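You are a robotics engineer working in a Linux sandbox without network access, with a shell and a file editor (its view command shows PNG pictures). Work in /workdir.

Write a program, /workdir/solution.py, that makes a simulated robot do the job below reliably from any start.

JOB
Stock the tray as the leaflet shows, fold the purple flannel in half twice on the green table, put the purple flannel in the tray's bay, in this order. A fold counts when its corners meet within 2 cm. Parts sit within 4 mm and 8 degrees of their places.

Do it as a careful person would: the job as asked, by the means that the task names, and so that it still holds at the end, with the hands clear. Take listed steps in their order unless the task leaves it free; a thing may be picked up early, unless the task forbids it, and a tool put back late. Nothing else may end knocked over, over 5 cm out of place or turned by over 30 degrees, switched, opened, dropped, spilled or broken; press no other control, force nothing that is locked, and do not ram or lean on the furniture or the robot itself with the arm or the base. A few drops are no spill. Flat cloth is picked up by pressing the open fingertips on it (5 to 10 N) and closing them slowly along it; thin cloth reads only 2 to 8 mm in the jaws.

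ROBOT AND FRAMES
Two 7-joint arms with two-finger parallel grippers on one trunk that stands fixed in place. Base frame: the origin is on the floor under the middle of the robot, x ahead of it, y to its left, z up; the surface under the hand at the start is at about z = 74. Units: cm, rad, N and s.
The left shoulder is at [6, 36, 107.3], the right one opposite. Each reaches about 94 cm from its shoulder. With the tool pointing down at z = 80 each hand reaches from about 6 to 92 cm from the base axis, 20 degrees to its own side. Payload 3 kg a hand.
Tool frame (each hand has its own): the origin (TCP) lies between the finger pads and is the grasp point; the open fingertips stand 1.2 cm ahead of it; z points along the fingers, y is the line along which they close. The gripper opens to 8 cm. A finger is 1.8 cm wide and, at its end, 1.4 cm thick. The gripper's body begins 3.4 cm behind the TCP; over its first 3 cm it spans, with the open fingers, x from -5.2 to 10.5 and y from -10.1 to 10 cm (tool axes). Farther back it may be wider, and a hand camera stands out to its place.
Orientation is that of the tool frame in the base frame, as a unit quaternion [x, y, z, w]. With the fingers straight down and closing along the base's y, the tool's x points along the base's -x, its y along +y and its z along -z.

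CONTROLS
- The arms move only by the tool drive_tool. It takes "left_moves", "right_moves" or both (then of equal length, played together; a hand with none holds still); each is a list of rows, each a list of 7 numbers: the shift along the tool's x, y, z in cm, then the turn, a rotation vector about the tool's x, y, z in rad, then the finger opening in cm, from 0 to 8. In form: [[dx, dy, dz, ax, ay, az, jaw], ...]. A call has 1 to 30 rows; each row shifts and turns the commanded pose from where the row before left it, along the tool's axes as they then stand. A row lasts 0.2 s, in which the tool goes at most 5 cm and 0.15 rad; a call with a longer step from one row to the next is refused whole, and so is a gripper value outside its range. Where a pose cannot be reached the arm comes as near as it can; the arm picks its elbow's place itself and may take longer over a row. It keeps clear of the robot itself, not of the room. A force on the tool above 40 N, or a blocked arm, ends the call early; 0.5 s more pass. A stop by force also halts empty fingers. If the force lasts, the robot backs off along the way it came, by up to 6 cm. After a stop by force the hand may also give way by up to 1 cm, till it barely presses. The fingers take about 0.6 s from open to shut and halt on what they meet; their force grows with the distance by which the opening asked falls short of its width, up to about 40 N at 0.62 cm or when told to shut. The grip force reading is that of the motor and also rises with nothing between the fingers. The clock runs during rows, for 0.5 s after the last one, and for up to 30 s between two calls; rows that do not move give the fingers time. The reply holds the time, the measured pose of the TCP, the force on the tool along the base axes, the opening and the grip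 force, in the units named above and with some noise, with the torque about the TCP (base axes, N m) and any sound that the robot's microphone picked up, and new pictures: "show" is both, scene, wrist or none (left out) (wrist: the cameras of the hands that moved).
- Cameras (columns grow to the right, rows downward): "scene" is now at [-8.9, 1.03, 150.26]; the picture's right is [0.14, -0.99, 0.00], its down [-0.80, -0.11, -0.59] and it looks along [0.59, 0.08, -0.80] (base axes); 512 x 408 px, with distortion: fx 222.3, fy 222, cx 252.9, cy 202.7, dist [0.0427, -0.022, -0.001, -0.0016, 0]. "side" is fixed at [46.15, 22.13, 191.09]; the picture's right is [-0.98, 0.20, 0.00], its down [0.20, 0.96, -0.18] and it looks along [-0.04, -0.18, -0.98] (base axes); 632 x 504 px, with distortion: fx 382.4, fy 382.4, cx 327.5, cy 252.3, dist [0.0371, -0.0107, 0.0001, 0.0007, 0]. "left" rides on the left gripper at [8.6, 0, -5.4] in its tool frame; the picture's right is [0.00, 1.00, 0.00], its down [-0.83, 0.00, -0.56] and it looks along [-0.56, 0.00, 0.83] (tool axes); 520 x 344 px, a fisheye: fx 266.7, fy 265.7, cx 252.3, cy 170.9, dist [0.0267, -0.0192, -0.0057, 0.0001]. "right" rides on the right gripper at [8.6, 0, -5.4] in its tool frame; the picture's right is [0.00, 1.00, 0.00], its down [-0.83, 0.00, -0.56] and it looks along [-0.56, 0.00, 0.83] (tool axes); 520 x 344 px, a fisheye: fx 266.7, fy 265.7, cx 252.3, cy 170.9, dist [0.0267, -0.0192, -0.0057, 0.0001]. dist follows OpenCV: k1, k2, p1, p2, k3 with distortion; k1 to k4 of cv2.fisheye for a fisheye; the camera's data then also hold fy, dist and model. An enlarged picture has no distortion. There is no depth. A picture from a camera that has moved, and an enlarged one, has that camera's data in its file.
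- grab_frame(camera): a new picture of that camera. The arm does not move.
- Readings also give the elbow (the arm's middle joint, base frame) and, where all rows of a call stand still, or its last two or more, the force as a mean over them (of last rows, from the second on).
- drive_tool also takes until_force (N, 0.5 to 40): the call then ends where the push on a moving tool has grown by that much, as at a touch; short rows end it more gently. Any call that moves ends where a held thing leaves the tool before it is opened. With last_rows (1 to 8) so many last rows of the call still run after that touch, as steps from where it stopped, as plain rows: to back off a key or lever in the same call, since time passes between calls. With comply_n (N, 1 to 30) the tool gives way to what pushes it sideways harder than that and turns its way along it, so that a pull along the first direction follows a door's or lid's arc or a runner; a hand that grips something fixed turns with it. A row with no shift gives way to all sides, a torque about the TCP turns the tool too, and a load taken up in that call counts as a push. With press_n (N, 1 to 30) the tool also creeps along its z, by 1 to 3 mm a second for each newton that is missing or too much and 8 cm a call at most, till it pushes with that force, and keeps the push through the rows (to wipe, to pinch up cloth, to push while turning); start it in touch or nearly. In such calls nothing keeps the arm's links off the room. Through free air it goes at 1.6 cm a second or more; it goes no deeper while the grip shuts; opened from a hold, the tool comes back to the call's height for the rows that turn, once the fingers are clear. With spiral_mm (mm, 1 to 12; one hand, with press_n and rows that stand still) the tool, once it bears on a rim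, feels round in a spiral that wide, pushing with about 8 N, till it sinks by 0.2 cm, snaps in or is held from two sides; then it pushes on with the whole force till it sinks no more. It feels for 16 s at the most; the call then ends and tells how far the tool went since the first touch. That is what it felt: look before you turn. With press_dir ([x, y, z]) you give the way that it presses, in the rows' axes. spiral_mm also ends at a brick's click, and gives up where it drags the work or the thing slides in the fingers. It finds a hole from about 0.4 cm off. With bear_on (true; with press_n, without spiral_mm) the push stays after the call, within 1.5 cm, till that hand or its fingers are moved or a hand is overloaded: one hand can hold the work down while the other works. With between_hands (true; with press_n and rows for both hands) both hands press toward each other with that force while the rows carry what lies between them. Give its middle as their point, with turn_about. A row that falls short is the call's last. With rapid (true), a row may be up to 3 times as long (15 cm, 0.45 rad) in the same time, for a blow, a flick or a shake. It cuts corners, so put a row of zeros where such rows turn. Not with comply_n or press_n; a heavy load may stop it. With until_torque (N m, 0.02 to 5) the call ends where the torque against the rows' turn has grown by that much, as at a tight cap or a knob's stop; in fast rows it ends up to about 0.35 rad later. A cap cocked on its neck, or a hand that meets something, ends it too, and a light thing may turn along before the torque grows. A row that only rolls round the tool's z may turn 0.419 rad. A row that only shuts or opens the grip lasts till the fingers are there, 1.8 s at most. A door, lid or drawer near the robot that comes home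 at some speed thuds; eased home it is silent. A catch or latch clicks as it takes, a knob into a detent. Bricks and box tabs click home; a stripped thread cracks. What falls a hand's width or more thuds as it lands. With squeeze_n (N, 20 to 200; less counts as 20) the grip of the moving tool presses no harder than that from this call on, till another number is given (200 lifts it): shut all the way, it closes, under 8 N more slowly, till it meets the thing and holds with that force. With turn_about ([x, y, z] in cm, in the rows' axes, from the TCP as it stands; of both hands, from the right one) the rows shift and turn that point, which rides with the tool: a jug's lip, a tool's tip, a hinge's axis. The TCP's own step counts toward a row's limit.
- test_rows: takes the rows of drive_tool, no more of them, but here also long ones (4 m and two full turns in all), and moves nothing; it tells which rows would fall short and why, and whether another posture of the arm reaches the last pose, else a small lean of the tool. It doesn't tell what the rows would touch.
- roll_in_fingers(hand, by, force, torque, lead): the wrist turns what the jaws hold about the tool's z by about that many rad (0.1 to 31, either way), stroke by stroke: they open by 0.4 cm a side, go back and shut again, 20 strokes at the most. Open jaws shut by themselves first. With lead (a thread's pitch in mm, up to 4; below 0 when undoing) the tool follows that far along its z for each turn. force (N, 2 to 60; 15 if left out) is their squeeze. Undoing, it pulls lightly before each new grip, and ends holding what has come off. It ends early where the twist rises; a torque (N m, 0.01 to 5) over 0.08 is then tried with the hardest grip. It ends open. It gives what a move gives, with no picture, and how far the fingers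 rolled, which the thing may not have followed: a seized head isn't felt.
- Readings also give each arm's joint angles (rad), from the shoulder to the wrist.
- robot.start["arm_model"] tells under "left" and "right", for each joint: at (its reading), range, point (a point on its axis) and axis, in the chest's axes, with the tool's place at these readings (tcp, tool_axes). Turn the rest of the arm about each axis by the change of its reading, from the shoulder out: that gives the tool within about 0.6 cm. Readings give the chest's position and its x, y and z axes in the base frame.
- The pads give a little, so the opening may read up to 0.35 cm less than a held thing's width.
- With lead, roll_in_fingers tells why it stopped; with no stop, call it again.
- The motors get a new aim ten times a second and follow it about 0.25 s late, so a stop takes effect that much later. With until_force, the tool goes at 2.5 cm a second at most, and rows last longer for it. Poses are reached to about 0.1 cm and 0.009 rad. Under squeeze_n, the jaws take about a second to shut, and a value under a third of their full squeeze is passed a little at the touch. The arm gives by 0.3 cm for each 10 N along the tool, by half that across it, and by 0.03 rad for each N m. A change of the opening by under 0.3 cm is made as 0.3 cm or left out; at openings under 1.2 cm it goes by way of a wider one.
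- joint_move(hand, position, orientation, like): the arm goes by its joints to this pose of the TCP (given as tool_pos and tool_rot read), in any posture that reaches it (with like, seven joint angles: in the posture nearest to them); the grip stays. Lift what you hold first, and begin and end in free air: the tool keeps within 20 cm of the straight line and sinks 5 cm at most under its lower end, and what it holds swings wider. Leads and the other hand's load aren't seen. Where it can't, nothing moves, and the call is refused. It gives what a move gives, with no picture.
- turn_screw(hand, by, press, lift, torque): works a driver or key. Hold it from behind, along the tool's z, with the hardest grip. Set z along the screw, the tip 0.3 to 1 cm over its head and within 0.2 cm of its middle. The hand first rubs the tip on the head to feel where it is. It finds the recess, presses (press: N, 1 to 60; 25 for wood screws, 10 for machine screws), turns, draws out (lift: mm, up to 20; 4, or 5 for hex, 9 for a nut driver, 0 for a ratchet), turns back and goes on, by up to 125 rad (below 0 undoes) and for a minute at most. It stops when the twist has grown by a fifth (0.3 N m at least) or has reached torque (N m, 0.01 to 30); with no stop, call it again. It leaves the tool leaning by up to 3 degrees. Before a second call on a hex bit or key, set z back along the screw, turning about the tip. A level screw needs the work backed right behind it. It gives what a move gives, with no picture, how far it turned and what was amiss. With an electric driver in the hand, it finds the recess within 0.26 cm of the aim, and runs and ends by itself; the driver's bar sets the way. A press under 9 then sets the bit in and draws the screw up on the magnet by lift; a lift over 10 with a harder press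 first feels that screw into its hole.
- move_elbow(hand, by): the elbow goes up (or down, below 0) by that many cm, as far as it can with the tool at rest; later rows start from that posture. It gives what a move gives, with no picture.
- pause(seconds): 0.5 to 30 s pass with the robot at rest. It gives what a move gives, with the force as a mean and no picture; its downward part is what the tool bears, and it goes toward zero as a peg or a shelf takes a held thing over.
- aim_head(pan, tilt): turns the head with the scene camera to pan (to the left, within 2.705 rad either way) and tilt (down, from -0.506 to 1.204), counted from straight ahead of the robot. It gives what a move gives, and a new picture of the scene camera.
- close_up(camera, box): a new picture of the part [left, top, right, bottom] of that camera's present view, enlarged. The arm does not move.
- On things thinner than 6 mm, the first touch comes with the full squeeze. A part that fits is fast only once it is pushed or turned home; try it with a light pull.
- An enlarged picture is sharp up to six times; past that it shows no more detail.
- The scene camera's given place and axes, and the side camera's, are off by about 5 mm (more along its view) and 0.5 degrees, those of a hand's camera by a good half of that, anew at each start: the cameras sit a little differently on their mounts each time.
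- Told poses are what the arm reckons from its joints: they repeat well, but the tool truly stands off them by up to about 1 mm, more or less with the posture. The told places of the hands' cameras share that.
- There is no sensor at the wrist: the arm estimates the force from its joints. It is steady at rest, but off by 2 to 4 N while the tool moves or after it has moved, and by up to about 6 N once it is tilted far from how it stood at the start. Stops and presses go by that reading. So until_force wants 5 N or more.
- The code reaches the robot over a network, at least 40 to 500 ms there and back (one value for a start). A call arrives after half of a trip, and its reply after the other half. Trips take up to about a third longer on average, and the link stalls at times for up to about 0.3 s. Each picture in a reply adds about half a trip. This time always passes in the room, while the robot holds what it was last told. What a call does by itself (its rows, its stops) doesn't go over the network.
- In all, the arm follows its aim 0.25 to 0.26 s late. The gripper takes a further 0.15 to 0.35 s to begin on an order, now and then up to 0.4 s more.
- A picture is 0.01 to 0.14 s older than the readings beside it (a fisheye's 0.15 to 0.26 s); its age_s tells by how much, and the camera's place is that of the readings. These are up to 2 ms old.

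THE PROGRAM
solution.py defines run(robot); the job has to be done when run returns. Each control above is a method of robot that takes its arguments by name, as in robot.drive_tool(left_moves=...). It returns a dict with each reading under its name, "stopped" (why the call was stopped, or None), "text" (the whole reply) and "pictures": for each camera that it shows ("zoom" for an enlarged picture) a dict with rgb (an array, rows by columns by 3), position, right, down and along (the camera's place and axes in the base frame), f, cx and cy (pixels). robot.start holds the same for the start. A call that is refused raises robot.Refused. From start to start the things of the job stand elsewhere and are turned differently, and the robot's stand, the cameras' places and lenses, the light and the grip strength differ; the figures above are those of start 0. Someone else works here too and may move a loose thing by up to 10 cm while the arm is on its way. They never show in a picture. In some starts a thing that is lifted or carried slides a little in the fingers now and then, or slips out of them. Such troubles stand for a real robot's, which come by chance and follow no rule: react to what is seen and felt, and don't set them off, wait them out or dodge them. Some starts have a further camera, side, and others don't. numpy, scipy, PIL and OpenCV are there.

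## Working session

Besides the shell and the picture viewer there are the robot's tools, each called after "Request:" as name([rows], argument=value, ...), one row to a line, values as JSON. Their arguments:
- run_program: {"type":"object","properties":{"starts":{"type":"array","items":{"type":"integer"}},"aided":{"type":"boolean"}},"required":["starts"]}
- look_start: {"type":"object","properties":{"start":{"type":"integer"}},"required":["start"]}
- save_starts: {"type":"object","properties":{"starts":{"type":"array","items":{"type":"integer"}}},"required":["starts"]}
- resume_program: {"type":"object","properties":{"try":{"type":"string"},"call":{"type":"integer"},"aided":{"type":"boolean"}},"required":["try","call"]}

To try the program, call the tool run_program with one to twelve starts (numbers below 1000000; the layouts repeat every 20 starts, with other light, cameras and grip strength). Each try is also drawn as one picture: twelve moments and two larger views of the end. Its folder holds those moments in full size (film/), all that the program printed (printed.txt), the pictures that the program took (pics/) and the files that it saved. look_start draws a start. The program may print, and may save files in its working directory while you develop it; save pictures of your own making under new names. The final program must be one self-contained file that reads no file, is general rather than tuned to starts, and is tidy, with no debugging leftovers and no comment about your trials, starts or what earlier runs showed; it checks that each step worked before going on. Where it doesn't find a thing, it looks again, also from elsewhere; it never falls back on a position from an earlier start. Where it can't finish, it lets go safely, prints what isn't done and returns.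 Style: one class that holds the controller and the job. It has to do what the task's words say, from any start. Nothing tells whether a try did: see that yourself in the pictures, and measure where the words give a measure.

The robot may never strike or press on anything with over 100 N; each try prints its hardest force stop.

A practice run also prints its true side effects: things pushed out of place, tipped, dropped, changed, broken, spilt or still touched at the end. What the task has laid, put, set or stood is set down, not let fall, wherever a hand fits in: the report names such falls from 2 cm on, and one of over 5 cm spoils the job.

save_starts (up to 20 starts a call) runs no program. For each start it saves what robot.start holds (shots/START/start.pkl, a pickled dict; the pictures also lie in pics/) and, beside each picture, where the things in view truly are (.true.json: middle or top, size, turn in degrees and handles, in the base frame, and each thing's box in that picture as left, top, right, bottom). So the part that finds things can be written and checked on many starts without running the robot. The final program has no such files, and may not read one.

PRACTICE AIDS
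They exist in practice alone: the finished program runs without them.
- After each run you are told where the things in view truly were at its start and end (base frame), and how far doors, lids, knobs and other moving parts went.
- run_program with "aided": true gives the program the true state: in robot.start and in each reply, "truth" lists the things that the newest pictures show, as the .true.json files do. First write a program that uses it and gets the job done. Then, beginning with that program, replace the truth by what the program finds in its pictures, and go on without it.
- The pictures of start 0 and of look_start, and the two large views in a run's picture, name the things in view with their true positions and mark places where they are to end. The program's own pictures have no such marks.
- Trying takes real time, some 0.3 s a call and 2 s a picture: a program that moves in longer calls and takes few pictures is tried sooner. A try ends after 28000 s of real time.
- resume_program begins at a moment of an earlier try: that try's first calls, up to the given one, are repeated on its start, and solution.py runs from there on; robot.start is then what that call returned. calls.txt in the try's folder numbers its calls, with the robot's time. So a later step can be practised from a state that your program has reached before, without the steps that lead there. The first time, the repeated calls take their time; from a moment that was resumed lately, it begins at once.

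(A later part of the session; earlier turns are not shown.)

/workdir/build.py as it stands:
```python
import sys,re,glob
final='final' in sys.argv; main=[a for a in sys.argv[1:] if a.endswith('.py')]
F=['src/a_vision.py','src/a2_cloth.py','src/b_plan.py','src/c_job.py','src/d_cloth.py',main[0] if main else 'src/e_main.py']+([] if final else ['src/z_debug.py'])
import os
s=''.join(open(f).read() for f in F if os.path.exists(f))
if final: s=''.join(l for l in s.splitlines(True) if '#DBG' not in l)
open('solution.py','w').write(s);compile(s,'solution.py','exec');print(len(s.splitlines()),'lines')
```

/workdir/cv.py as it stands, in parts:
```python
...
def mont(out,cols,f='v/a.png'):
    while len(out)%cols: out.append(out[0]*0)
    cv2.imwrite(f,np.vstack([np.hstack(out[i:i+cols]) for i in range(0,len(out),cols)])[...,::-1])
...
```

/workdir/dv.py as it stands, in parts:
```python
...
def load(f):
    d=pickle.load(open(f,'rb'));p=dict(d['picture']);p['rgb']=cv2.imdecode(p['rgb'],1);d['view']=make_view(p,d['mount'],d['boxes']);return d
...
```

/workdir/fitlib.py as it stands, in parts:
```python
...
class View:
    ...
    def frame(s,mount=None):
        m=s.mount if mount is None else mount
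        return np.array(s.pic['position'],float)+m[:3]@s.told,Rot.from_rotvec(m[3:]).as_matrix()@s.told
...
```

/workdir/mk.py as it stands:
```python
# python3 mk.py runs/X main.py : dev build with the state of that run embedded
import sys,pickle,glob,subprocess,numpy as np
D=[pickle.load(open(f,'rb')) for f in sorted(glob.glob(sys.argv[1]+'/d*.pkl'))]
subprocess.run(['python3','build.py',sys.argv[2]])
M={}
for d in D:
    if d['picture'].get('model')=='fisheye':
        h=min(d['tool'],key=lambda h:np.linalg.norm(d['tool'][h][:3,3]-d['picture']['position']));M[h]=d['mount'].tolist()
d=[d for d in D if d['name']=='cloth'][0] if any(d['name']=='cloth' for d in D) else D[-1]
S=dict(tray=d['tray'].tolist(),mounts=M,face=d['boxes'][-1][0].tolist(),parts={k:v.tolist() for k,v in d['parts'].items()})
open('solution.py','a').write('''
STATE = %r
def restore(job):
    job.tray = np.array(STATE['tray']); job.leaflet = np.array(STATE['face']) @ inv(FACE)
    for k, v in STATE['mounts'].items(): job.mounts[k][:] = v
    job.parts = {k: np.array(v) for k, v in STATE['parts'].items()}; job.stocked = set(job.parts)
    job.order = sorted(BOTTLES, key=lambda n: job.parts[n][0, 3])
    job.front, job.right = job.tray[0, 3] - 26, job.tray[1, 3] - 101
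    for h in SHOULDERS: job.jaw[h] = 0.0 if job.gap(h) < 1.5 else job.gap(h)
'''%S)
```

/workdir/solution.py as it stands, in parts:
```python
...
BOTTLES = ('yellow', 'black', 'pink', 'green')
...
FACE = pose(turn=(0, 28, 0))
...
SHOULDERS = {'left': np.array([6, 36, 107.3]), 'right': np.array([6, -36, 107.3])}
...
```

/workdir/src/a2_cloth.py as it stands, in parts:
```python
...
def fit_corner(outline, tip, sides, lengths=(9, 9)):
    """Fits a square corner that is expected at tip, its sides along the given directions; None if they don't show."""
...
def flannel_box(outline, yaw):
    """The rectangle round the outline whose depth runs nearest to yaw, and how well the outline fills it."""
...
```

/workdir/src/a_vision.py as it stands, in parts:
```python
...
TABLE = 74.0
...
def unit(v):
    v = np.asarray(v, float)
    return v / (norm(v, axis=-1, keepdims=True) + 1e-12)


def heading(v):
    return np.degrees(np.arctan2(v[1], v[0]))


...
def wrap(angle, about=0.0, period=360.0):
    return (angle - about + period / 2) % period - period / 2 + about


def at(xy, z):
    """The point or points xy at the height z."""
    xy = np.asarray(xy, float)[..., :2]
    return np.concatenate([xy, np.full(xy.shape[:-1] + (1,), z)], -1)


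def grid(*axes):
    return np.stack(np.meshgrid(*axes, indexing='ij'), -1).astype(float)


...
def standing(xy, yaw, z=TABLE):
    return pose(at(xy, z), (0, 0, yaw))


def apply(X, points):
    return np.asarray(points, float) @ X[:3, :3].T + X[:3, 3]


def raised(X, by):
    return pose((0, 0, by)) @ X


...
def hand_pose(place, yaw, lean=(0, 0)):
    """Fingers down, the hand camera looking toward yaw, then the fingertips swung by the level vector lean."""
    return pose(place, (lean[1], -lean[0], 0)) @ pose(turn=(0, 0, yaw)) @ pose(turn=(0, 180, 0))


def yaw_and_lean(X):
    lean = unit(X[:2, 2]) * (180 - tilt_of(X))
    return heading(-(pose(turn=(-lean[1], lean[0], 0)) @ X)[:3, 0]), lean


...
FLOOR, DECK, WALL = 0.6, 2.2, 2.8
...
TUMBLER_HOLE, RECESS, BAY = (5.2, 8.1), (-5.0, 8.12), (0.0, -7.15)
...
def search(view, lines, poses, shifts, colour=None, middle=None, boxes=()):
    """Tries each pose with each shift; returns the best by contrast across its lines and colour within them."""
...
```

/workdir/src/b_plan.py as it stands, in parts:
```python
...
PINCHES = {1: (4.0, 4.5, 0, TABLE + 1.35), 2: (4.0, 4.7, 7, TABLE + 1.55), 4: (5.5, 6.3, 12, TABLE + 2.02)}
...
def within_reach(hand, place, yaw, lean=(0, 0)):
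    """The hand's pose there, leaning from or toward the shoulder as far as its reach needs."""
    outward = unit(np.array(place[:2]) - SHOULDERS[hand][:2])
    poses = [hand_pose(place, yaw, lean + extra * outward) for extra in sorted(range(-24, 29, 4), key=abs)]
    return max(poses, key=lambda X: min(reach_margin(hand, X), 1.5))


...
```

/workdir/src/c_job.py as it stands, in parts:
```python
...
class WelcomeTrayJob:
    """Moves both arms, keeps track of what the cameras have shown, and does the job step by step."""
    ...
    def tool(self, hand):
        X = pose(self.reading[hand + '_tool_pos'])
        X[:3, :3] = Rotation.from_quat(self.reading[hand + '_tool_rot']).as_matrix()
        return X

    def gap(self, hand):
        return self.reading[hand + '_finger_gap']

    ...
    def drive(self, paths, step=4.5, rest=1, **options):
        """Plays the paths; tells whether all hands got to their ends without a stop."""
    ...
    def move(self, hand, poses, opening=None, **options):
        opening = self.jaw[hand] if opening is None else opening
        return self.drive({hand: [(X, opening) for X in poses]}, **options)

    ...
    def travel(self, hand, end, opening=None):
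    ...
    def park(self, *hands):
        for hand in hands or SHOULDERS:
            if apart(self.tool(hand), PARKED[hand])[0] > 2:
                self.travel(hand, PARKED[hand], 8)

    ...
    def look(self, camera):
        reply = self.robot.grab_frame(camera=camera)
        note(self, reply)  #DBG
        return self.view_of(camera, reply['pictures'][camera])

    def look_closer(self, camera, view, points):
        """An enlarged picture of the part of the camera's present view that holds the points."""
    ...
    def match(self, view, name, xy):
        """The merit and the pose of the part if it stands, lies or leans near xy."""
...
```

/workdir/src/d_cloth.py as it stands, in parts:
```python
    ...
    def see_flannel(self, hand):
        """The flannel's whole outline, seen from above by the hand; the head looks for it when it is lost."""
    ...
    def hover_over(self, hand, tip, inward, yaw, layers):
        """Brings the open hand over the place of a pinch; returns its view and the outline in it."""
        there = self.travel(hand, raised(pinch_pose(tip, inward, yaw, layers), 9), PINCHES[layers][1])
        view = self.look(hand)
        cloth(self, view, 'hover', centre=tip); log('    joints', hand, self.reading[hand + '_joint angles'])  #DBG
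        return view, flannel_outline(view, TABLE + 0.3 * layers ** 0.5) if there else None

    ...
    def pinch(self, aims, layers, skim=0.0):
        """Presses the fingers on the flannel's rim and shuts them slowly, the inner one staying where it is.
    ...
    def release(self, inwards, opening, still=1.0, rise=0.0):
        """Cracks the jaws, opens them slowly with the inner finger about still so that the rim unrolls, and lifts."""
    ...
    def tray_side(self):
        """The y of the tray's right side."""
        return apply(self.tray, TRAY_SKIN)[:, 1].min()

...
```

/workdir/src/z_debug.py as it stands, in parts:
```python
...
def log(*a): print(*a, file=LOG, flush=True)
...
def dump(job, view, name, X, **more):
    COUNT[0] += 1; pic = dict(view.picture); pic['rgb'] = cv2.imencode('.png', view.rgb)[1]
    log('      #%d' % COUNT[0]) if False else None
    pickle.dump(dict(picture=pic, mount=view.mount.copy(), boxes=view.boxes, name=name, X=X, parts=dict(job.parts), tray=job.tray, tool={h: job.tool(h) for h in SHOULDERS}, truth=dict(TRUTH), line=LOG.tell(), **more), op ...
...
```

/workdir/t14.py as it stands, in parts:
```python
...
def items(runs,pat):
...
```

```bash
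cd /workdir && cp -r src src_bak4 && cat > m_car.py <<'E'

    def truth(self, tag):
        X = self.tool('left')
        view = self.look_closer('scene', self.look('scene') if self.scene is None else self.scene, X[:3, 3] + grid((-12, 12), (-12, 12), (-4, 4)).reshape(-1, 3))
        dump(self, view, 'side', None, tag=tag)
        view = self.look('left'); dump(self, view, 'hand', None, tag=tag)
        C = np.array(TRUTH['purple flannel']['own_corners'])
        if self.o is None: self.o = np.argsort(C[:, 2])
        C = C[self.o]
        log('  %-6s G%.2f' % (tag, norm(C[:, None, :2] - C[None, :, :2], axis=-1).max()), C[0] - (0, 0, TABLE), *(C[1:] - C[0]).round(1), 'gap', self.gap('left'), 'z%.2f' % (X[2, 3] - TABLE), self.reading['left_ft_force'][2])

    def ridge(self, axis, offset, bay, press=8):
        outline = self.see_flannel('left'); box = flannel_box(outline, 0); along, across = box.axes
        log('RIDGE', axis, offset, bay, box.size, 'fill %.2f' % box.fill); self.truth('before')
        yaw = heading(along) + (-90 if axis == 'x' else 0)
        p = box.middle + offset[0] * along + offset[1] * across
        self.travel('left', hand_pose(at(p, TABLE + 10), yaw), 8)
        self.move('left', [hand_pose(at(p, TABLE + 3.3), yaw)], step=2, rest=1)
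        self.move('left', [self.tool('left')], rest=10, press_n=press)
        X = self.tool('left'); log('    pressed z%.2f' % (X[2, 3] - TABLE), self.reading['left_ft_force'])
        self.drive({'left': [(X, 8 * (1 - t)) for t in np.linspace(0, 1, 15)[1:]]}, rest=3, press_n=press)
        self.truth('shut')
        X = self.tool('left')
        self.move('left', [raised(X, 7)], step=1, rest=3); self.truth('up')
        goal = self.tray @ standing(np.add(BAY, offset), yaw - heading(along), FLOOR) if bay else standing(p, yaw)
        Y = hand_pose(goal[:3, 3] + (0, 0, X[2, 3] - TABLE), heading(goal[:, 0]))
        self.move('left', [raised(Y, 7)], step=2, rest=2)
        self.move('left', [raised(Y, 0.3)], step=0.8, rest=2); self.truth('down')
        self.drive({'left': [(raised(Y, 0.3), o) for o in np.linspace(self.gap('left') + 0.5, 8, 12)]}, rest=2); self.truth('open')
        self.move('left', [raised(Y, 8)], step=1.5, rest=2); self.truth('after')
        self.flannel = goal[:2, 3]

    def do(self):
        restore(self); self.folds = 2; self.o = None
        self.look('right'); self.flannel = np.array(TRUTH['purple flannel']['centre'][:2]); self.park('right')
        first = 'xy'[int(self.tray[1, 3] // 5) % 2]
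        self.ridge(first, (0, 0), False)
        self.ridge('xy'.replace(first, ''), (0, 0), True)
        self.see_flannel('left')


def run(robot):
    WelcomeTrayJob(robot).do()
E
python3 mk.py runs/030_start77 m_car.py
```

```text
1949 lines
```

```bash
cd /workdir && cat > mk.py <<'E'
# python3 mk.py main.py runs/X ... : dev build with the states of those runs embedded
import sys,pickle,glob,subprocess,numpy as np
subprocess.run(['python3','build.py',sys.argv[1]]);SS=[]
for run in sys.argv[2:]:
    D=[pickle.load(open(f,'rb')) for f in sorted(glob.glob(run+'/d*.pkl'))]
    M={}
    for d in D:
        if d['picture'].get('model')=='fisheye':
            h=min(d['tool'],key=lambda h:np.linalg.norm(d['tool'][h][:3,3]-d['picture']['position']));M[h]=d['mount'].tolist()
        else: M['scene']=d['mount'].tolist()
    C=[d for d in D if d['name']=='cloth'];d=C[0] if C else D[-1]
    SS.append(dict(run=run,tray=d['tray'].tolist(),mounts=M,face=d['boxes'][-1][0].tolist(),parts={k:v.round(4).tolist() for k,v in d['parts'].items()},
              keys=[np.r_[c['tool']['right'][:3,3],c['tool']['left'][:3,3]].round(2).tolist() for c in C]))
open('solution.py','a').write('''
STATES = %r
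def restore(job):
    key = np.r_[job.tool('right')[:3, 3], job.tool('left')[:3, 3]]
    STATE = min(STATES, key=lambda S: norm(np.array(S['keys']) - key, axis=1).min()); log('RESTORE', STATE['run'], '%%.2f' %% norm(np.array(STATE['keys']) - key, axis=1).min())
    job.tray = np.array(STATE['tray']); job.leaflet = np.array(STATE['face']) @ inv(FACE)
    for k, v in STATE['mounts'].items(): job.mounts[k][:] = v
    job.parts = {k: np.array(v) for k, v in STATE['parts'].items()}; job.stocked = set(job.parts)
    job.order = sorted(BOTTLES, key=lambda n: job.parts[n][0, 3])
    job.front, job.right = job.tray[0, 3] - 26, job.tray[1, 3] - 101; job.spoil = 0; job.run = int(STATE['run'].split('start')[1])
    for h in SHOULDERS: job.jaw[h] = 0.0 if job.gap(h) < 1.5 else job.gap(h)
'''%SS)
E
python3 mk.py m_car.py runs/030_start{77,82,83,75}
```

```text
1949 lines
```

Request:
resume_program(try="030_start77", call=244, aided=true)

```text
start 77: the program ran to its end; ended at 588 s after 62 calls; force stops 0; side effects: none; picture: runs/031_start77/film.png
truly, at the start (base frame, cm): little green bottle middle [51.0, 51.1, 78.0], turned 87.0 degrees; little pink bottle middle [61.5, -8.4, 78.0], turned -116.0 degrees; little black bottle middle [44.9, 22.3, 78.0], turned 69.0 degrees; little yellow bottle middle [42.5, 50.9, 78.0], turned 15.0 degrees; blue tumbler middle [48.5, -20.8, 78.0], turned 77.0 degrees; soap dish middle [42.4, 10.2, 75.0], turned -164.0 degrees; guest soap middle [38.8, 0.3, 75.2], turned 16.0 degrees; purple flannel middle [52.8, -32.1, 75.7], its own corners [[47.9, -29.3, 74.3], [48.2, -45.4, 74.4], [54.5, -42.1, 74.8], [62.6, -22.4, 74.3]], 38% lying open; green table top [73.4, -5.0, 74.0], turned -90.0 degrees; tray's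 bay top [60.4, 14.8, 74.6], turned -90.0 degrees; welcome tray middle [60.4, 22.0, 75.4], turned -90.0 degrees; leaflet middle [94.4, 21.7, 87.3], turned -97.0 degrees
truly, at the end (base frame, cm): little green bottle middle [68.6, 37.1, 78.6], turned -90.0 degrees; little pink bottle middle [63.2, 37.2, 78.6], turned -93.0 degrees; little black bottle middle [57.8, 37.2, 78.6], turned -89.0 degrees; little yellow bottle middle [52.4, 37.1, 78.6], turned -89.0 degrees; blue tumbler middle [65.6, 30.2, 78.6], turned 137.0 degrees; soap dish middle [55.5, 30.1, 75.6], turned -89.0 degrees; guest soap middle [55.5, 30.1, 76.3], turned 90.0 degrees; purple flannel middle [60.6, 15.1, 76.9], its own corners [[53.8, 20.6, 77.2], [53.8, 21.8, 76.3], [54.3, 19.4, 74.9], [54.5, 16.3, 74.9]], 20% lying open; green table top [73.4, -5.0, 74.0], turned -90.0 degrees; tray's bay top [60.4, 14.8, 74.6], turned -90.0 degrees; welcome tray middle [60.4, 22.0, 75.4], turned -90.0 degrees; leaflet middle [94.4, 21.7, 87.3], turned -97.0 degrees
```

Request:
resume_program(try="030_start83", call=282, aided=true)

```text
start 83: the program ran to its end; ended at 537 s after 2 calls; force stops 0; side effects: none; picture: runs/032_start83/film.png
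truly, at the start (base frame, cm): little green bottle middle [50.6, 54.3, 78.0], turned 170.0 degrees; little pink bottle middle [38.9, 34.5, 78.0], turned 73.0 degrees; little black bottle middle [32.6, 32.2, 78.0], turned -124.0 degrees; little yellow bottle middle [34.8, 43.4, 78.0], turned -115.0 degrees; blue tumbler middle [38.2, 22.4, 78.0], turned -110.0 degrees; soap dish middle [37.1, 14.3, 75.0], turned -78.0 degrees; guest soap middle [46.4, 0.0, 75.2], turned 138.0 degrees; purple flannel middle [56.1, -26.9, 76.0], its own corners [[52.6, -22.4, 74.3], [49.3, -35.6, 75.9], [54.9, -35.1, 77.4], [68.5, -22.1, 74.3]], 34% lying open; green table top [68.4, 5.0, 74.0], turned -90.0 degrees; tray's bay top [55.4, 24.8, 74.6], turned -90.0 degrees; welcome tray middle [55.4, 32.0, 75.4], turned -90.0 degrees; leaflet middle [87.0, 37.6, 87.3], turned -86.0 degrees
truly, at the end (base frame, cm): little green bottle middle [63.6, 47.2, 78.6], turned -90.0 degrees; little pink bottle middle [58.2, 47.3, 78.6], turned -87.0 degrees; little black bottle middle [52.8, 47.1, 78.6], turned -92.0 degrees; little yellow bottle middle [47.4, 47.2, 78.6], turned -89.0 degrees; blue tumbler middle [60.5, 40.1, 78.6], turned -81.0 degrees; soap dish middle [50.4, 40.2, 75.6], turned 91.0 degrees; guest soap middle [50.4, 40.1, 76.3], turned -90.0 degrees; purple flannel middle [43.6, 2.1, 75.2], its own corners [[36.9, 9.0, 74.7], [36.7, 9.3, 76.3], [37.7, 9.0, 76.1], [36.4, 8.2, 74.5]], 27% lying open; green table top [68.4, 5.0, 74.0], turned -90.0 degrees; tray's bay top [55.4, 24.8, 74.6], turned -90.0 degrees; welcome tray middle [55.4, 32.0, 75.4], turned -90.0 degrees; leaflet middle [87.0, 37.6, 87.3], turned -86.0 degrees
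EXC
```

```bash
cd /workdir; ls -d runs/03[1-9]*; ls -l --time-style=full-iso runs/03[1-9]*/log.txt | cut -c30-; cat runs/03[1-9]*/log.txt | grep -v "  see\|joints" | cut -c1-170
```

```text
runs/031_start77
runs/032_start83
 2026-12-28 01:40:19.911622531 +0000 runs/031_start77/log.txt
 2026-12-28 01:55:03.592663679 +0000 runs/032_start83/log.txt
RESTORE runs/030_start77 0.05
RIDGE x (0, 0) False [14.98 15.75] fill 0.96
  before G1.12 [38.7 -3.5  0.3] [0.1 0.1 0.6] [0.5 0.4 2.4] [ 0.3 -0.7  2.5] gap 8.0 z35.36 0.9
  SHORT [0.63 0.11] [array([ 46.2 , -10.36,  77.29])]
    pressed z2.66 [-1.0, 1.8, 8.2]
  shut   G1.40 [40.8 -4.9  0.3] [0.  0.3 0.6] [0.1 0.7 2. ] [ 0.2 -0.7  2.2] gap 1.92 z2.94 8.7
  up     G2.72 [44. -5.  2.] [-1.3  0.5  1.5] [-2.6  0.8  3. ] [-2.5 -0.2  4.1] gap 1.84 z9.65 0.2
  down   G2.71 [43.  -4.7  0.3] [-2.6 -0.5  0.9] [-2.7  0.2  2.2] [-2.  -0.5  2.3] gap 1.84 z3.54 6.9
  open   G2.70 [41.  -4.5  0.3] [-2.7  0.1  1.1] [-2.4  0.6  2.6] [-1.9 -0.1  2.6] gap 7.98 z2.98 3.0
  after  G2.56 [41.  -4.4  0.3] [-2.5  0.2  1. ] [-2.4  0.9  2.4] [-1.9  0.1  2.5] gap 8.0 z10.93 0.0
RIDGE y (0, 0) True [14.03 15.98] fill 0.86
  before G2.56 [41.  -4.4  0.3] [-2.5  0.2  1. ] [-2.4  0.9  2.4] [-1.9  0.1  2.5] gap 8.0 z35.47 0.4
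    pressed z3.07 [-0.9, -0.1, 7.4]
  shut   G2.59 [41.4 -6.1  0.2] [-2.3  1.2  1.6] [-1.6  1.7  2.9] [-1.5  0.8  3. ] gap 1.86 z3.00 8.8
  up     G3.81 [39.4 -8.8  3.7] [-0.3  2.8  1.1] [0.2 3.8 2.1] [0.  3.  3.4] gap 1.81 z9.61 0.5
  down   G4.02 [54.5 16.3  0.8] [-0.2  3.   0.1] [-0.4  4.   1.9] [-0.1  3.1  2.3] gap 1.78 z4.28 8.6
  open   G5.62 [54.5 16.3  0.9] [-0.2  3.1  0. ] [-0.5  5.6  1.9] [-0.5  4.3  2.5] gap 7.95 z3.65 5.1
  after  G5.54 [54.5 16.3  0.9] [-0.2  3.1  0. ] [-0.7  5.5  1.4] [-0.7  4.3  2.3] gap 7.96 z11.47 1.1
RESTORE runs/030_start83 0.04
^^^^
  File "solution.py", line 915, in park
    self.travel(hand, PARKED[hand], 8)
    ~~~~~~~~~~~^^^^^^^^^^^^^^^^^^^^^^^
  File "solution.py", line 875, in travel
    if self.drive({hand: [(poses[0], self.jaw[hand])] + [(X, opening) for X in poses[1:]]}, rest=2):
       ~~~~~~~~~~^^^^^^^^^^^^^^^^^^^^^^^^^^^^^^^^^^^^^^^^^^^^^^^^^^^^^^^^^^^^^^^^^^^^^^^^^^^^^^^^^^
  File "solution.py", line 843, in drive
    self.reading = self.robot.drive_tool(
                   ~~~~~~~~~~~~~~~~~~~~~^
        **{hand + '_moves': rows[hand][first:first + 30] for hand in rows}, **options)
        ^^^^^^^^^^^^^^^^^^^^^^^^^^^^^^^^^^^^^^^^^^^^^^^^^^^^^^^^^^^^^^^^^^^^^^^^^^^^^^
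           ~~~~~~~~~~~~^^
Refused: 8.01 is not a number from 0 to 8
```

```bash
cd /workdir && cat > gs.py <<'E'
from cv import *
# python3 gs.py kinds run... : side/hand dumps
out=[]
for run in sys.argv[2:]:
    for kind in sys.argv[1].split(','):
        for f in sorted(glob.glob(run+'/d*.pkl')):
            d=pickle.load(open(f,'rb'))
            if d['name']==kind:
                im=cv2.imdecode(d['picture']['rgb'],1);im=cv2.resize(np.uint8(255*(im/255.)**.7),(255,190),interpolation=cv2.INTER_AREA);cv2.putText(im,run[-2:]+d['tag'],(3,14),0,.45,(255,255,0),1);out.append(im)
mont(out[:36],6)
E
python3 gs.py side,hand runs/031_start77; sed -i 's/else job.gap(h)/else min(job.gap(h), 8)/' mk.py
```

```text
(no output)
```

View /workdir/v/a.png

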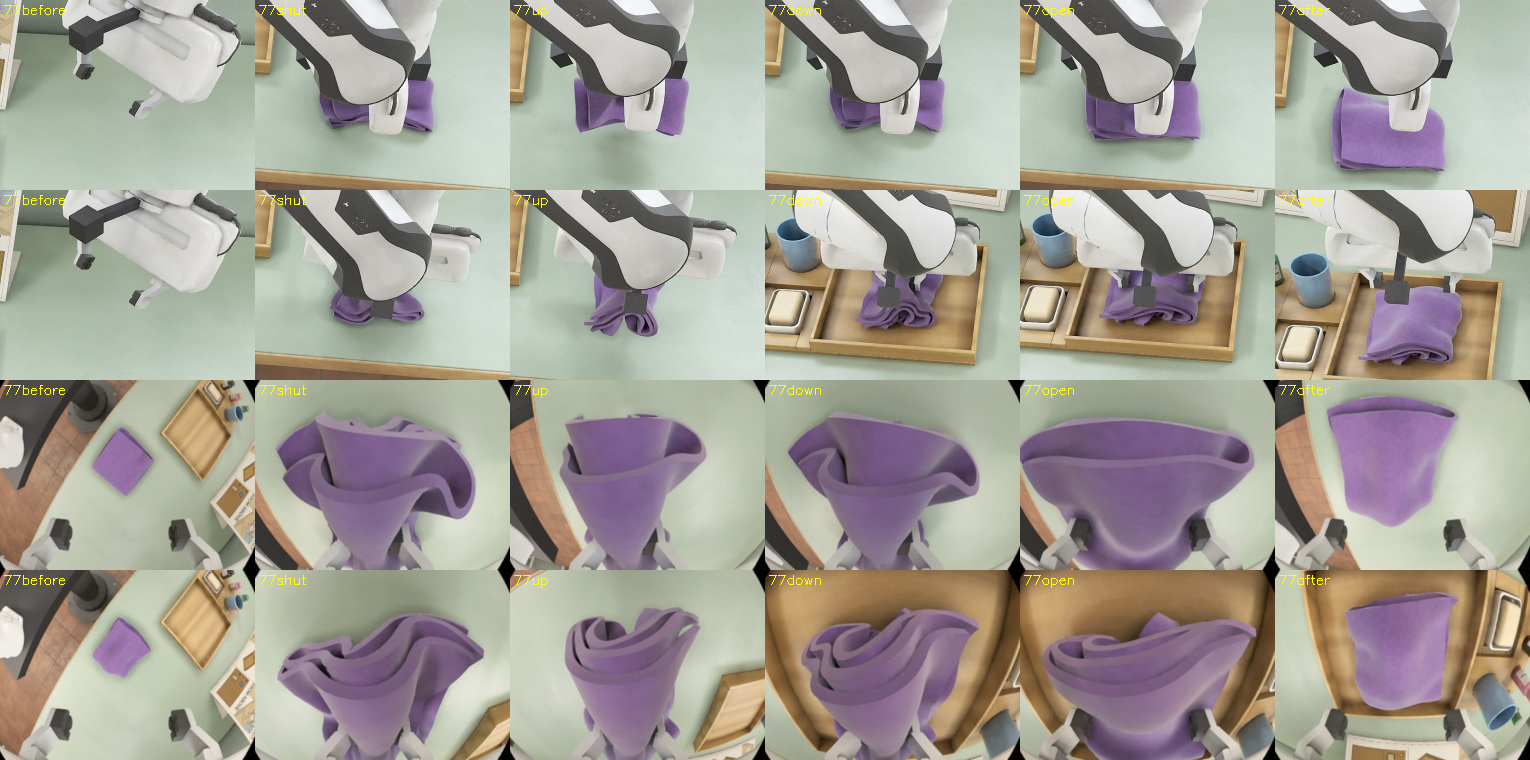

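```bash
cd /workdir && python3 - <<'E'
s=open('m_car.py').read()
s=s[:s.index('    def ridge')].replace("X[:3, 3] + grid((-12, 12), (-12, 12), (-4, 4))","at(TRUTH['purple flannel']['centre'], TABLE + 4) + grid((-12, 12), (-12, 12), (-4, 4))")+'''
    def carry_packet(self, mode, bay, bite=5.5, roll=12, lean=8, still=0.7, zend=3.0, rise=1.2):
        outline = self.see_flannel('left'); box = flannel_box(outline, 0); along, across = box.axes
        corner = box.middle - box.size[0] / 2 * along + box.size[1] / 2 * across
        log('CARRY', mode, bay, box.size, 'fill %.2f' % box.fill, bite, roll, lean, still, zend); self.truth('before')
        PINCHES[4] = (bite, bite + 0.8, roll, TABLE + 1.37 + np.sin(np.radians(roll)) * (bite + 0.8) / 2)
        offset, inward, far = {'diag': ((0, 0), (1, -1), (15.5, -15.5)), 'near': ((0, -3.5), (1, 0), (15.5, -13)), 'side': ((3.5, 0), (0, -1), (13, -15.5))}[mode]
        offset, inward = np.array(offset) @ box.axes, unit(inward) @ box.axes
        yaw = wrap(heading(inward) + 90, -50, 180)
        view, outline = self.hover_over('left', corner + offset, inward, yaw, 4)
        corner = fit_corner(outline, corner, (along, -across), (12, 12))
        if not self.pinch({'left': SimpleNamespace(tip=corner + offset, inward=inward, view=view, yaw=yaw)}, 4): return
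        self.truth('shut')
        start, packet = self.tool('left'), standing(corner, heading(along))
        goal = self.tray @ standing(np.add(BAY, (-8.2, 8.2)), 0, FLOOR) if bay else standing(self.home, 0)
        held, yaw = apply(inv(packet), start[:3, 3])[:2], yaw_and_lean(inv(packet) @ start)[0]; way = inv(packet)[:2, :2] @ inward
        def over(frame, part, z, lean):
            return within_reach('left', apply(frame, at(held + part * (far - held), z)), heading(frame[:, 0]) + yaw, -lean * frame[:2, :2] @ way)
        k = 1.08 if mode == 'diag' else 1
        self.move('left', [raised(start, 2), over(packet, 0.35, 7.8, 0), over(packet, 0.8, 19 * k, 0), over(goal, 0.9, 19 * k, 0)], step=2, rest=4); self.truth('hang')
        self.move('left', [over(goal, *stage) for stage in ((0.9, 14.5 * k, 0), (0.6, 10.3 * k, 0), (0.25, 6, lean * 0.7), (0, zend, lean))], step=1.5, rest=2); self.truth('down')
        self.release({'left': goal[:2, :2] @ way}, bite + 1, still=still, rise=rise + 0.6 * bay); self.truth('after')
        self.flannel = apply(goal, (8, -8, 0))[:2]

    def do(self):
        restore(self); self.folds = 2; self.o = None; self.home = np.array([max(self.front + 6, 40), self.tray_side() - 6])
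        self.look('right'); self.flannel = np.array(TRUTH['purple flannel']['centre'][:2]); self.park('right')
        if self.run == 77:
            for bay in (False, False, True): self.carry_packet('diag', bay, bite=6.8, zend=3.2)
        else:
            for bay in (False, False, True): self.carry_packet('side', bay, zend=3.2)
        self.see_flannel('left')


def run(robot):
    WelcomeTrayJob(robot).do()
'''
open('m_car.py','w').write(s)
E
python3 mk.py m_car.py runs/030_start{77,83}
```

```text
1953 lines
```

Request:
resume_program(try="030_start77", call=244, aided=true)

```text
start 77: the program ran to its end; ended at 620 s after 86 calls; force stops 0; side effects: none; picture: runs/033_start77/film.png
truly, at the start (base frame, cm): little green bottle middle [51.0, 51.1, 78.0], turned 87.0 degrees; little pink bottle middle [61.5, -8.4, 78.0], turned -116.0 degrees; little black bottle middle [44.9, 22.3, 78.0], turned 69.0 degrees; little yellow bottle middle [42.5, 50.9, 78.0], turned 15.0 degrees; blue tumbler middle [48.5, -20.8, 78.0], turned 77.0 degrees; soap dish middle [42.4, 10.2, 75.0], turned -164.0 degrees; guest soap middle [38.8, 0.3, 75.2], turned 16.0 degrees; purple flannel middle [52.8, -32.1, 75.7], its own corners [[47.9, -29.3, 74.3], [48.2, -45.4, 74.4], [54.5, -42.1, 74.8], [62.6, -22.4, 74.3]], 38% lying open; green table top [73.4, -5.0, 74.0], turned -90.0 degrees; tray's bay top [60.4, 14.8, 74.6], turned -90.0 degrees; welcome tray middle [60.4, 22.0, 75.4], turned -90.0 degrees; leaflet middle [94.4, 21.7, 87.3], turned -97.0 degrees
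truly, at the end (base frame, cm): little green bottle middle [68.6, 37.1, 78.6], turned -90.0 degrees; little pink bottle middle [63.2, 37.2, 78.6], turned -93.0 degrees; little black bottle middle [57.8, 37.2, 78.6], turned -89.0 degrees; little yellow bottle middle [52.4, 37.1, 78.6], turned -89.0 degrees; blue tumbler middle [65.6, 30.2, 78.6], turned 137.0 degrees; soap dish middle [55.5, 30.1, 75.6], turned -89.0 degrees; guest soap middle [55.5, 30.1, 76.3], turned 90.0 degrees; purple flannel middle [61.4, 12.5, 76.1], its own corners [[53.0, 20.9, 75.7], [53.7, 22.4, 75.7], [57.3, 20.2, 74.9], [54.2, 2.0, 76.9]], 34% lying open; green table top [73.4, -5.0, 74.0], turned -90.0 degrees; tray's bay top [60.4, 14.8, 74.6], turned -90.0 degrees; welcome tray middle [60.4, 22.0, 75.4], turned -90.0 degrees; leaflet middle [94.4, 21.7, 87.3], turned -97.0 degrees
```

Request:
resume_program(try="030_start83", call=282, aided=true)

```text
start 83: the program ran to its end; ended at 636 s after 85 calls; force stops 0; side effects: none; picture: runs/034_start83/film.png
truly, at the start (base frame, cm): little green bottle middle [50.6, 54.3, 78.0], turned 170.0 degrees; little pink bottle middle [38.9, 34.5, 78.0], turned 73.0 degrees; little black bottle middle [32.6, 32.2, 78.0], turned -124.0 degrees; little yellow bottle middle [34.8, 43.4, 78.0], turned -115.0 degrees; blue tumbler middle [38.2, 22.4, 78.0], turned -110.0 degrees; soap dish middle [37.1, 14.3, 75.0], turned -78.0 degrees; guest soap middle [46.4, 0.0, 75.2], turned 138.0 degrees; purple flannel middle [56.1, -26.9, 76.0], its own corners [[52.6, -22.4, 74.3], [49.3, -35.6, 75.9], [54.9, -35.1, 77.4], [68.5, -22.1, 74.3]], 34% lying open; green table top [68.4, 5.0, 74.0], turned -90.0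 degrees; tray's bay top [55.4, 24.8, 74.6], turned -90.0 degrees; welcome tray middle [55.4, 32.0, 75.4], turned -90.0 degrees; leaflet middle [87.0, 37.6, 87.3], turned -86.0 degrees
truly, at the end (base frame, cm): little green bottle middle [63.6, 47.2, 78.6], turned -90.0 degrees; little pink bottle middle [58.2, 47.3, 78.6], turned -87.0 degrees; little black bottle middle [52.8, 47.1, 78.6], turned -92.0 degrees; little yellow bottle middle [47.4, 47.2, 78.6], turned -89.0 degrees; blue tumbler middle [60.5, 40.1, 78.6], turned -81.0 degrees; soap dish middle [50.4, 40.2, 75.6], turned 91.0 degrees; guest soap middle [50.4, 40.1, 76.3], turned -90.0 degrees; purple flannel middle [55.1, 25.2, 76.0], its own corners [[47.6, 32.2, 75.0], [46.8, 31.7, 76.2], [47.7, 30.6, 76.9], [47.6, 31.1, 74.9]], 26% lying open; green table top [68.4, 5.0, 74.0], turned -90.0 degrees; tray's bay top [55.4, 24.8, 74.6], turned -90.0 degrees; welcome tray middle [55.4, 32.0, 75.4], turned -90.0 degrees; leaflet middle [87.0, 37.6, 87.3], turned -86.0 degrees
```

```bash
cd /workdir; cat runs/03[34]*/log.txt | grep -v "  see\|joints\|hover\|changed\|  press" | cut -c1-170; python3 gs.py side runs/03[34]*
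```

```text
RESTORE runs/030_start77 0.05
CARRY diag False [14.99 15.76] fill 0.96 6.8 12 8 0.7 3.2
  before G1.12 [38.7 -3.5  0.3] [0.1 0.1 0.6] [0.5 0.4 2.4] [ 0.3 -0.7  2.5] gap 8.0 z35.44 0.7
    pinch 4 0.94 6.2 z2.27
  shut   G1.61 [42.4 -7.   0.6] [ 0.5 -0.3  0.8] [0.7 0.4 2.8] [-0.9  0.2  4.1] gap 0.94 z2.27 6.2
  hang   G12.32 [ 43.7 -12.2   0.9] [11.4 -3.6 18.6] [11.9 -3.2 20.5] [10.7 -3.9 22.2] gap 0.92 z20.22 0.5
  down   G7.21 [40.  -9.8  1.3] [5.3 3.7 1.2] [6. 4. 3.] [5.  3.  4.8] gap 0.89 z3.19 2.7
  after  G7.53 [ 40.7 -10.4   1.3] [ 1.3  7.4 -0.9] [1.4 7.4 0.7] [1.  6.2 0.8] gap 7.8 z13.37 1.3
CARRY diag False [16.18 18.28] fill 0.86 6.8 12 8 0.7 3.2
  before G7.53 [ 40.7 -10.4   1.3] [ 1.3  7.4 -0.9] [1.4 7.4 0.7] [1.  6.2 0.8] gap 7.8 z35.37 0.5
    pinch 4 1.02 4.5 z2.23
  shut   G6.81 [ 41.1 -10.4   1.3] [ 5.4  4.  -0.4] [5.2 4.4 1.1] [4.5 3.3 1.4] gap 1.02 z2.23 4.5
  hang   G11.32 [ 45.2 -10.8   1.1] [10.1 -4.8 17.8] [10.3 -4.7 19.5] [ 9.4 -5.7 19.8] gap 0.96 z20.30 0.6
  down   G5.48 [40.6 -7.8  1. ] [4.7 2.1 0.8] [5.1 2.  2.6] [4.3 1.  2.9] gap 0.94 z3.28 2.6
  after  G5.87 [41.4 -8.3  1. ] [ 1.4  5.7 -0.7] [0.9 5.4 0.6] [0.5 4.1 0.9] gap 7.83 z13.38 -0.1
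CARRY diag True [15.06 17.92] fill 0.91 6.8 12 8 0.7 3.2
  before G5.87 [41.4 -8.3  1. ] [ 1.4  5.7 -0.7] [0.9 5.4 0.6] [0.5 4.1 0.9] gap 7.83 z35.46 0.6
    pinch 4 0.85 6.6 z2.26
  shut   G5.88 [41.6 -8.5  1. ] [ 4.4  3.9 -0.7] [4.5 2.  1.1] [3.9 1.1 1.7] gap 0.85 z2.26 6.6
  hang   G16.44 [54.7  1.4  2.8] [12.4 10.8 16.3] [12.7  8.2 18.1] [12.1  7.2 18.6] gap 0.82 z20.99 0.7
  down   G18.35 [54.3  2.1  3. ] [ 3.  18.1 -2. ] [ 3.1 17.1  0.7] [ 2.6 16.1  1.3] gap 0.81 z3.80 1.0
  after  G20.41 [54.2  2.   2.9] [ 3.1 18.2 -2. ] [-0.5 20.4 -1.2] [-1.2 18.9 -1.2] gap 7.81 z14.60 0.8
RESTORE runs/030_start83 0.04
CARRY side False [15.19 15.43] fill 0.96 5.5 12 8 0.7 3.2
  before G1.53 [36.4  8.2  0.5] [0.5 0.8 0.2] [1.3 0.8 1.6] [0.3 1.1 1.8] gap 8.01 z35.46 -0.4
    pinch 4 1.5 7.5 z2.15
  shut   G1.40 [36.8  5.4  0.6] [ 0.3 -0.3  1. ] [ 0.9 -0.6  4.4] [0.8 0.8 1.9] gap 1.5 z2.15 7.5
  hang   G2.02 [48.5 -5.2 17.3] [ 0.3 -0.6  0.9] [ 1.1 -1.6  4.3] [0.8 0.4 2. ] gap 1.29 z18.60 -0.9
  down   G2.60 [40.3  4.4  2.1] [ 0.2 -0.9  0.7] [ 1.  -2.4  4. ] [ 0.7 -0.1  2. ] gap 1.26 z3.30 0.2
  after  G1.40 [39.3  4.9  0.4] [0.1 1.4 0. ] [0.8 0.5 1.7] [-0.2  1.2  1.2] gap 6.48 z13.44 -0.2
CARRY side False [15.07 15.18] fill 0.98 5.5 12 8 0.7 3.2
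  before G1.40 [39.3  4.9  0.4] [0.1 1.4 0. ] [0.8 0.5 1.7] [-0.2  1.2  1.2] gap 7.98 z35.47 -0.2
    pinch 4 1.56 6.8 z2.20
  shut   G1.68 [40.1  1.1  0.8] [0.4 0.4 0.2] [0.8 0.3 4.3] [0.5 1.6 0.8] gap 1.56 z2.20 6.8
  hang   G1.90 [48.6 -5.9 17.3] [0.4 0.2 0.3] [ 0.9 -0.6  4.4] [0.9 1.3 1.2] gap 1.38 z18.61 -1.1
  down   G2.30 [40.3  3.3  1.7] [0.4 0.1 0.6] [ 0.8 -1.3  4.5] [0.9 1.  1.7] gap 1.35 z3.28 1.1
  after  G1.43 [39.7  5.1  0.3] [0.3 1.4 0.1] [0.7 0.2 1.9] [-0.3  1.   1.3] gap 6.48 z13.33 -1.5
CARRY side True [15.05 15.24] fill 0.97 5.5 12 8 0.7 3.2
  before G1.43 [39.7  5.1  0.3] [0.3 1.4 0.1] [0.7 0.2 1.9] [-0.3  1.   1.3] gap 7.98 z35.47 -0.3
    pinch 4 1.59 4.5 z2.21
  shut   G2.01 [40.6  2.1  0.3] [0.4 0.3 0.3] [ 0.6 -0.8  5. ] [-0.3  1.   2.1] gap 1.59 z2.21 4.5
  hang   G2.06 [56.5 19.9 17.6] [ 0.2 -0.1  0.8] [ 0.5 -2.   4.8] [0.  0.  3.1] gap 1.38 z19.28 -1.5
  down   G2.53 [48.1 29.4  2. ] [ 0.2 -0.3  1.2] [ 0.4 -2.5  4.9] [ 0.  -0.5  3.4] gap 1.32 z3.89 0.1
  after  G1.60 [47.6 31.1  0.9] [0.  1.1 0.1] [ 0.1 -0.5  2. ] [-0.8  0.6  1.3] gap 6.45 z14.68 -0.9
```

View /workdir/v/a.png

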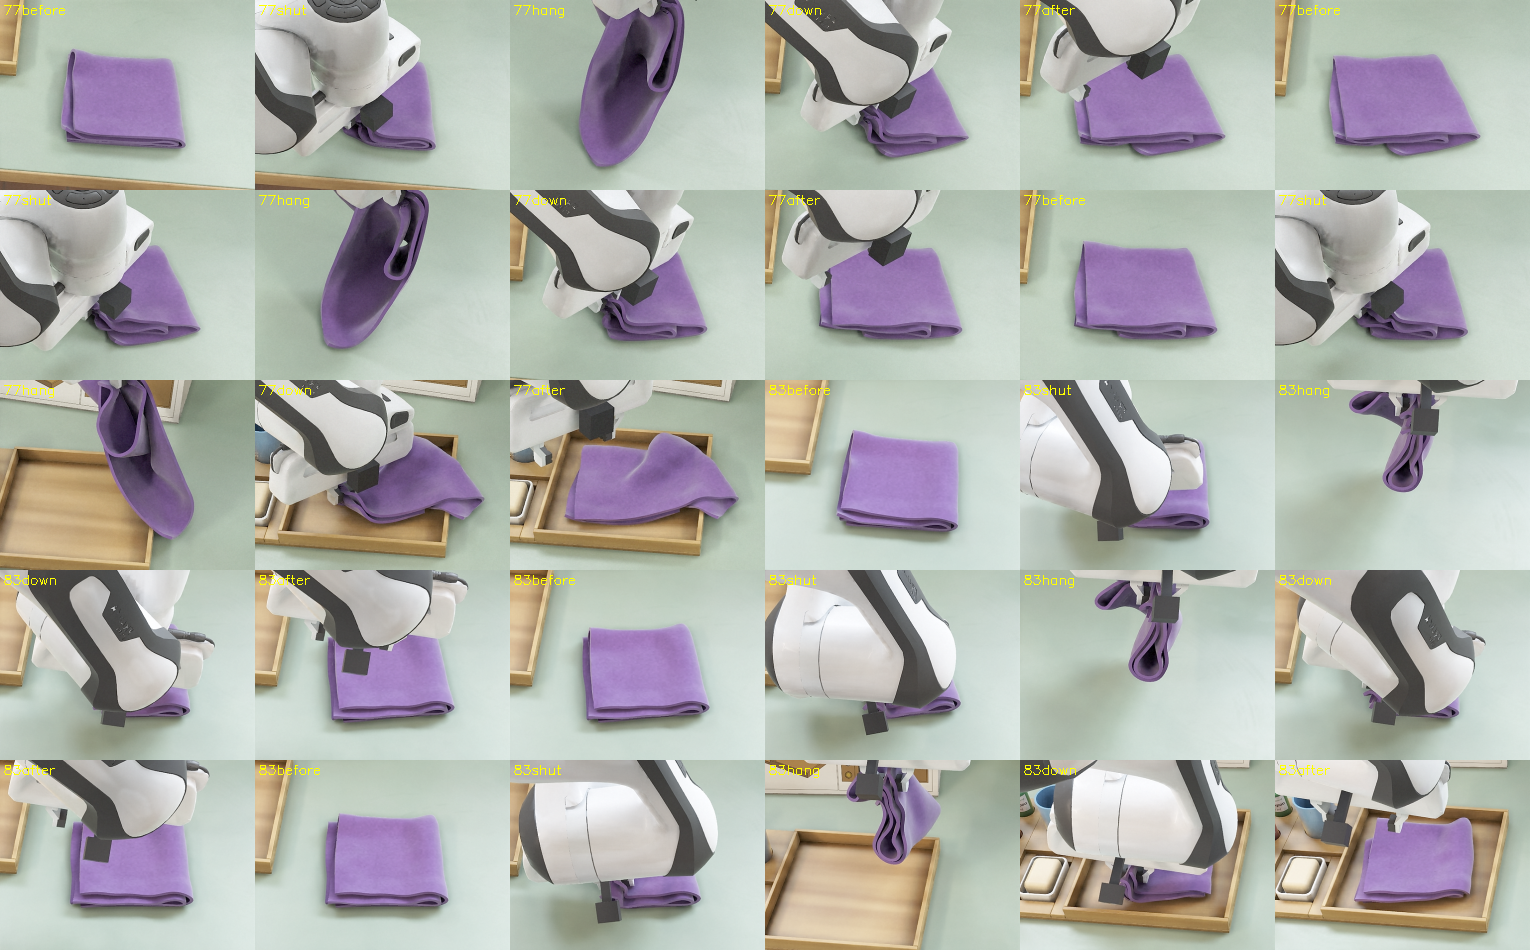

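```bash
cd /workdir && cat > gg.py <<'E'
# fold 1 error budget
import sys,re,glob,pickle,numpy as np
np.set_printoptions(precision=1,suppress=True,linewidth=200,sign=' ')
for run in sys.argv[1:]:
    L=open(run+'/log.txt').read().splitlines()
    for i,l in enumerate(L):
        m=re.match(r"    end \[(.*?)\] \{'left': array\((\[.*?\])\), 'right': array\((\[.*?\])\)",l)
        if not m: continue
        end=np.array(m[1].split(),float);tl,tr=np.array(eval(m[2])),np.array(eval(m[3]))
        own=lambda s:np.array(eval(re.search(r'own (\[\[.*\]\])',s)[1]))
        C=own(L[i-1]);E=own([x for x in L[i:] if x.startswith('  see')][0]);sv=[x.split()[2]=='None' for x in L[i-4:i] if x.startswith('    servo')]
        ly=own([x for x in L[:i] if x.startswith('  lying')][-1])
        bl,br=[np.linalg.norm(ly[:,:2]-t,axis=1).argmin() for t in (tl,tr)];top=sorted(set(range(4))-{bl,br},key=lambda k:-C[k,1])
        ac=(tl-tr)/np.linalg.norm(tl-tr);R=np.array([[ac[1],-ac[0]],ac])
        f=lambda v:R@v[:2]
        print(run[-2:],'tipErr',f(tl-C[bl,:2]),f(tr-C[br,:2]),'z',C[[bl,br],2]-74,'None' if sv[0] else '-','None' if sv[1] else '-','moved',f(E[bl]-C[bl]),f(E[br]-C[br]),'hover',*[f(C[k,:2]-t) for k,t in zip(top,(tl,tr))],'final-tip',*[f(E[k,:2]-t) for k,t in zip(top,(tl,tr))],E[top,2]-74)
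E
python3 gg.py runs/026* runs/030* | cut -c1-200
```

```text
62 tipErr [-0.2 -0.2] [-0.8 -0.4] z [ 0.3  0.3] None - moved [-0.2  0. ] [-0.4  0.1] hover [ 4.6 -1.2] [ 4.3  2.7] final-tip [ 0.5 -0.3] [ 0.6  1.3] [ 2.3  0.8]
63 tipErr [-0.2 -0.1] [-0.7  0.4] z [ 0.3  0.3] None - moved [-0.2 -0.2] [ 0.  0.] hover [ 4.2 -1. ] [ 4.7  2.1] final-tip [-0.   0.2] [ 1.3  0.6] [ 0.9  0.8]
64 tipErr [-0.4 -0.2] [-0.3  0.2] z [ 0.3  0.3] None - moved [-0.2 -0.1] [-0.2  0.1] hover [ 4.6 -0.8] [ 4.5  2.3] final-tip [ 0.4  0.1] [-0.   0.3] [ 2.2  1.3]
65 tipErr [-0.3  0. ] [-0.3 -0. ] z [ 0.3  0.3] - - moved [-0.3 -0.1] [ 0.  0.] hover [ 4.1 -1.1] [ 4.1  2.9] final-tip [ 0.3  0.1] [-0.4  0.8] [ 0.8  0.7]
66 tipErr [-0.3 -0.1] [-0.7  0.2] z [ 0.3  0.3] None - moved [-0.2 -0.2] [ 0.  0.] hover [ 4.5 -1. ] [ 4.3  2.2] final-tip [ 0.1 -0.2] [ 0.1  0.4] [ 2.1  0.6]
67 tipErr [-0.1 -0.2] [-0.7  0.5] z [ 0.4  0.3] None - moved [-0.8  0.2] [-0.5  0.5] hover [ 4.3 -0.6] [ 4.5  2. ] final-tip [-0.2  1.4] [-0.4  1.3] [ 0.3  0.8]
68 tipErr [-0.2 -0. ] [-0.3  0.1] z [ 0.3  0.4] None - moved [-0.4 -0.1] [ 0.2 -0.1] hover [ 4.2 -1.2] [ 4.2  2.6] final-tip [ 0.1 -0.1] [-0.4  0.8] [ 0.8  0.6]
70 tipErr [-3.6 -0.1] [-3.   0.2] z [ 0.3  0.3] None - moved [ 0.2 -0.2] [-0.4  0.1] hover [ 4.7 -0.7] [ 5.1  2.5] final-tip [ 0.9 -0.1] [ 0.4  0.9] [ 2.4  3.1]
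71 tipErr [-0.3 -0.1] [-0.4  0.1] z [ 0.3  0.3] - - moved [-0.1  0. ] [-0.6  0.1] hover [ 4.5 -1.1] [ 4.6  2.3] final-tip [ 1.1 -0.5] [ 0.5  0.5] [ 2.   0.8]
72 tipErr [-0.2 -0.1] [-0.5  0.2] z [ 1.1  0.3] None - moved [-0.8  0.1] [ 0.2  0.2] hover [ 4.3 -0.8] [ 4.3  2.3] final-tip [ 0.1  0.9] [ 0.9  1.2] [ 0.6  1.7]
73 tipErr [-1.  -0.2] [-0.7 -0.6] z [ 1.2  0.9] None - moved [-0.5 -0.1] [-0.7 -0.2] hover [ 4.1 -1.1] [ 4.3  2.4] final-tip [ 0.2 -0. ] [-0.3  0.7] [ 1.6  1.2]Traceback (most recent call last):
  File "/workdir/gg.py", line 11, in <module>
    C=own(L[i-1]);E=own([x for x in L[i:] if x.startswith('  see')][0]);sv=[x.split()[2]=='None' for x in L[i-4:i] if x.startswith('    servo')]
                        ~~~~~~~~~~~~~~~~~~~~~~~~~~~~~~~~~~~~~~~~~~~^^^
IndexError: list index out of range
```

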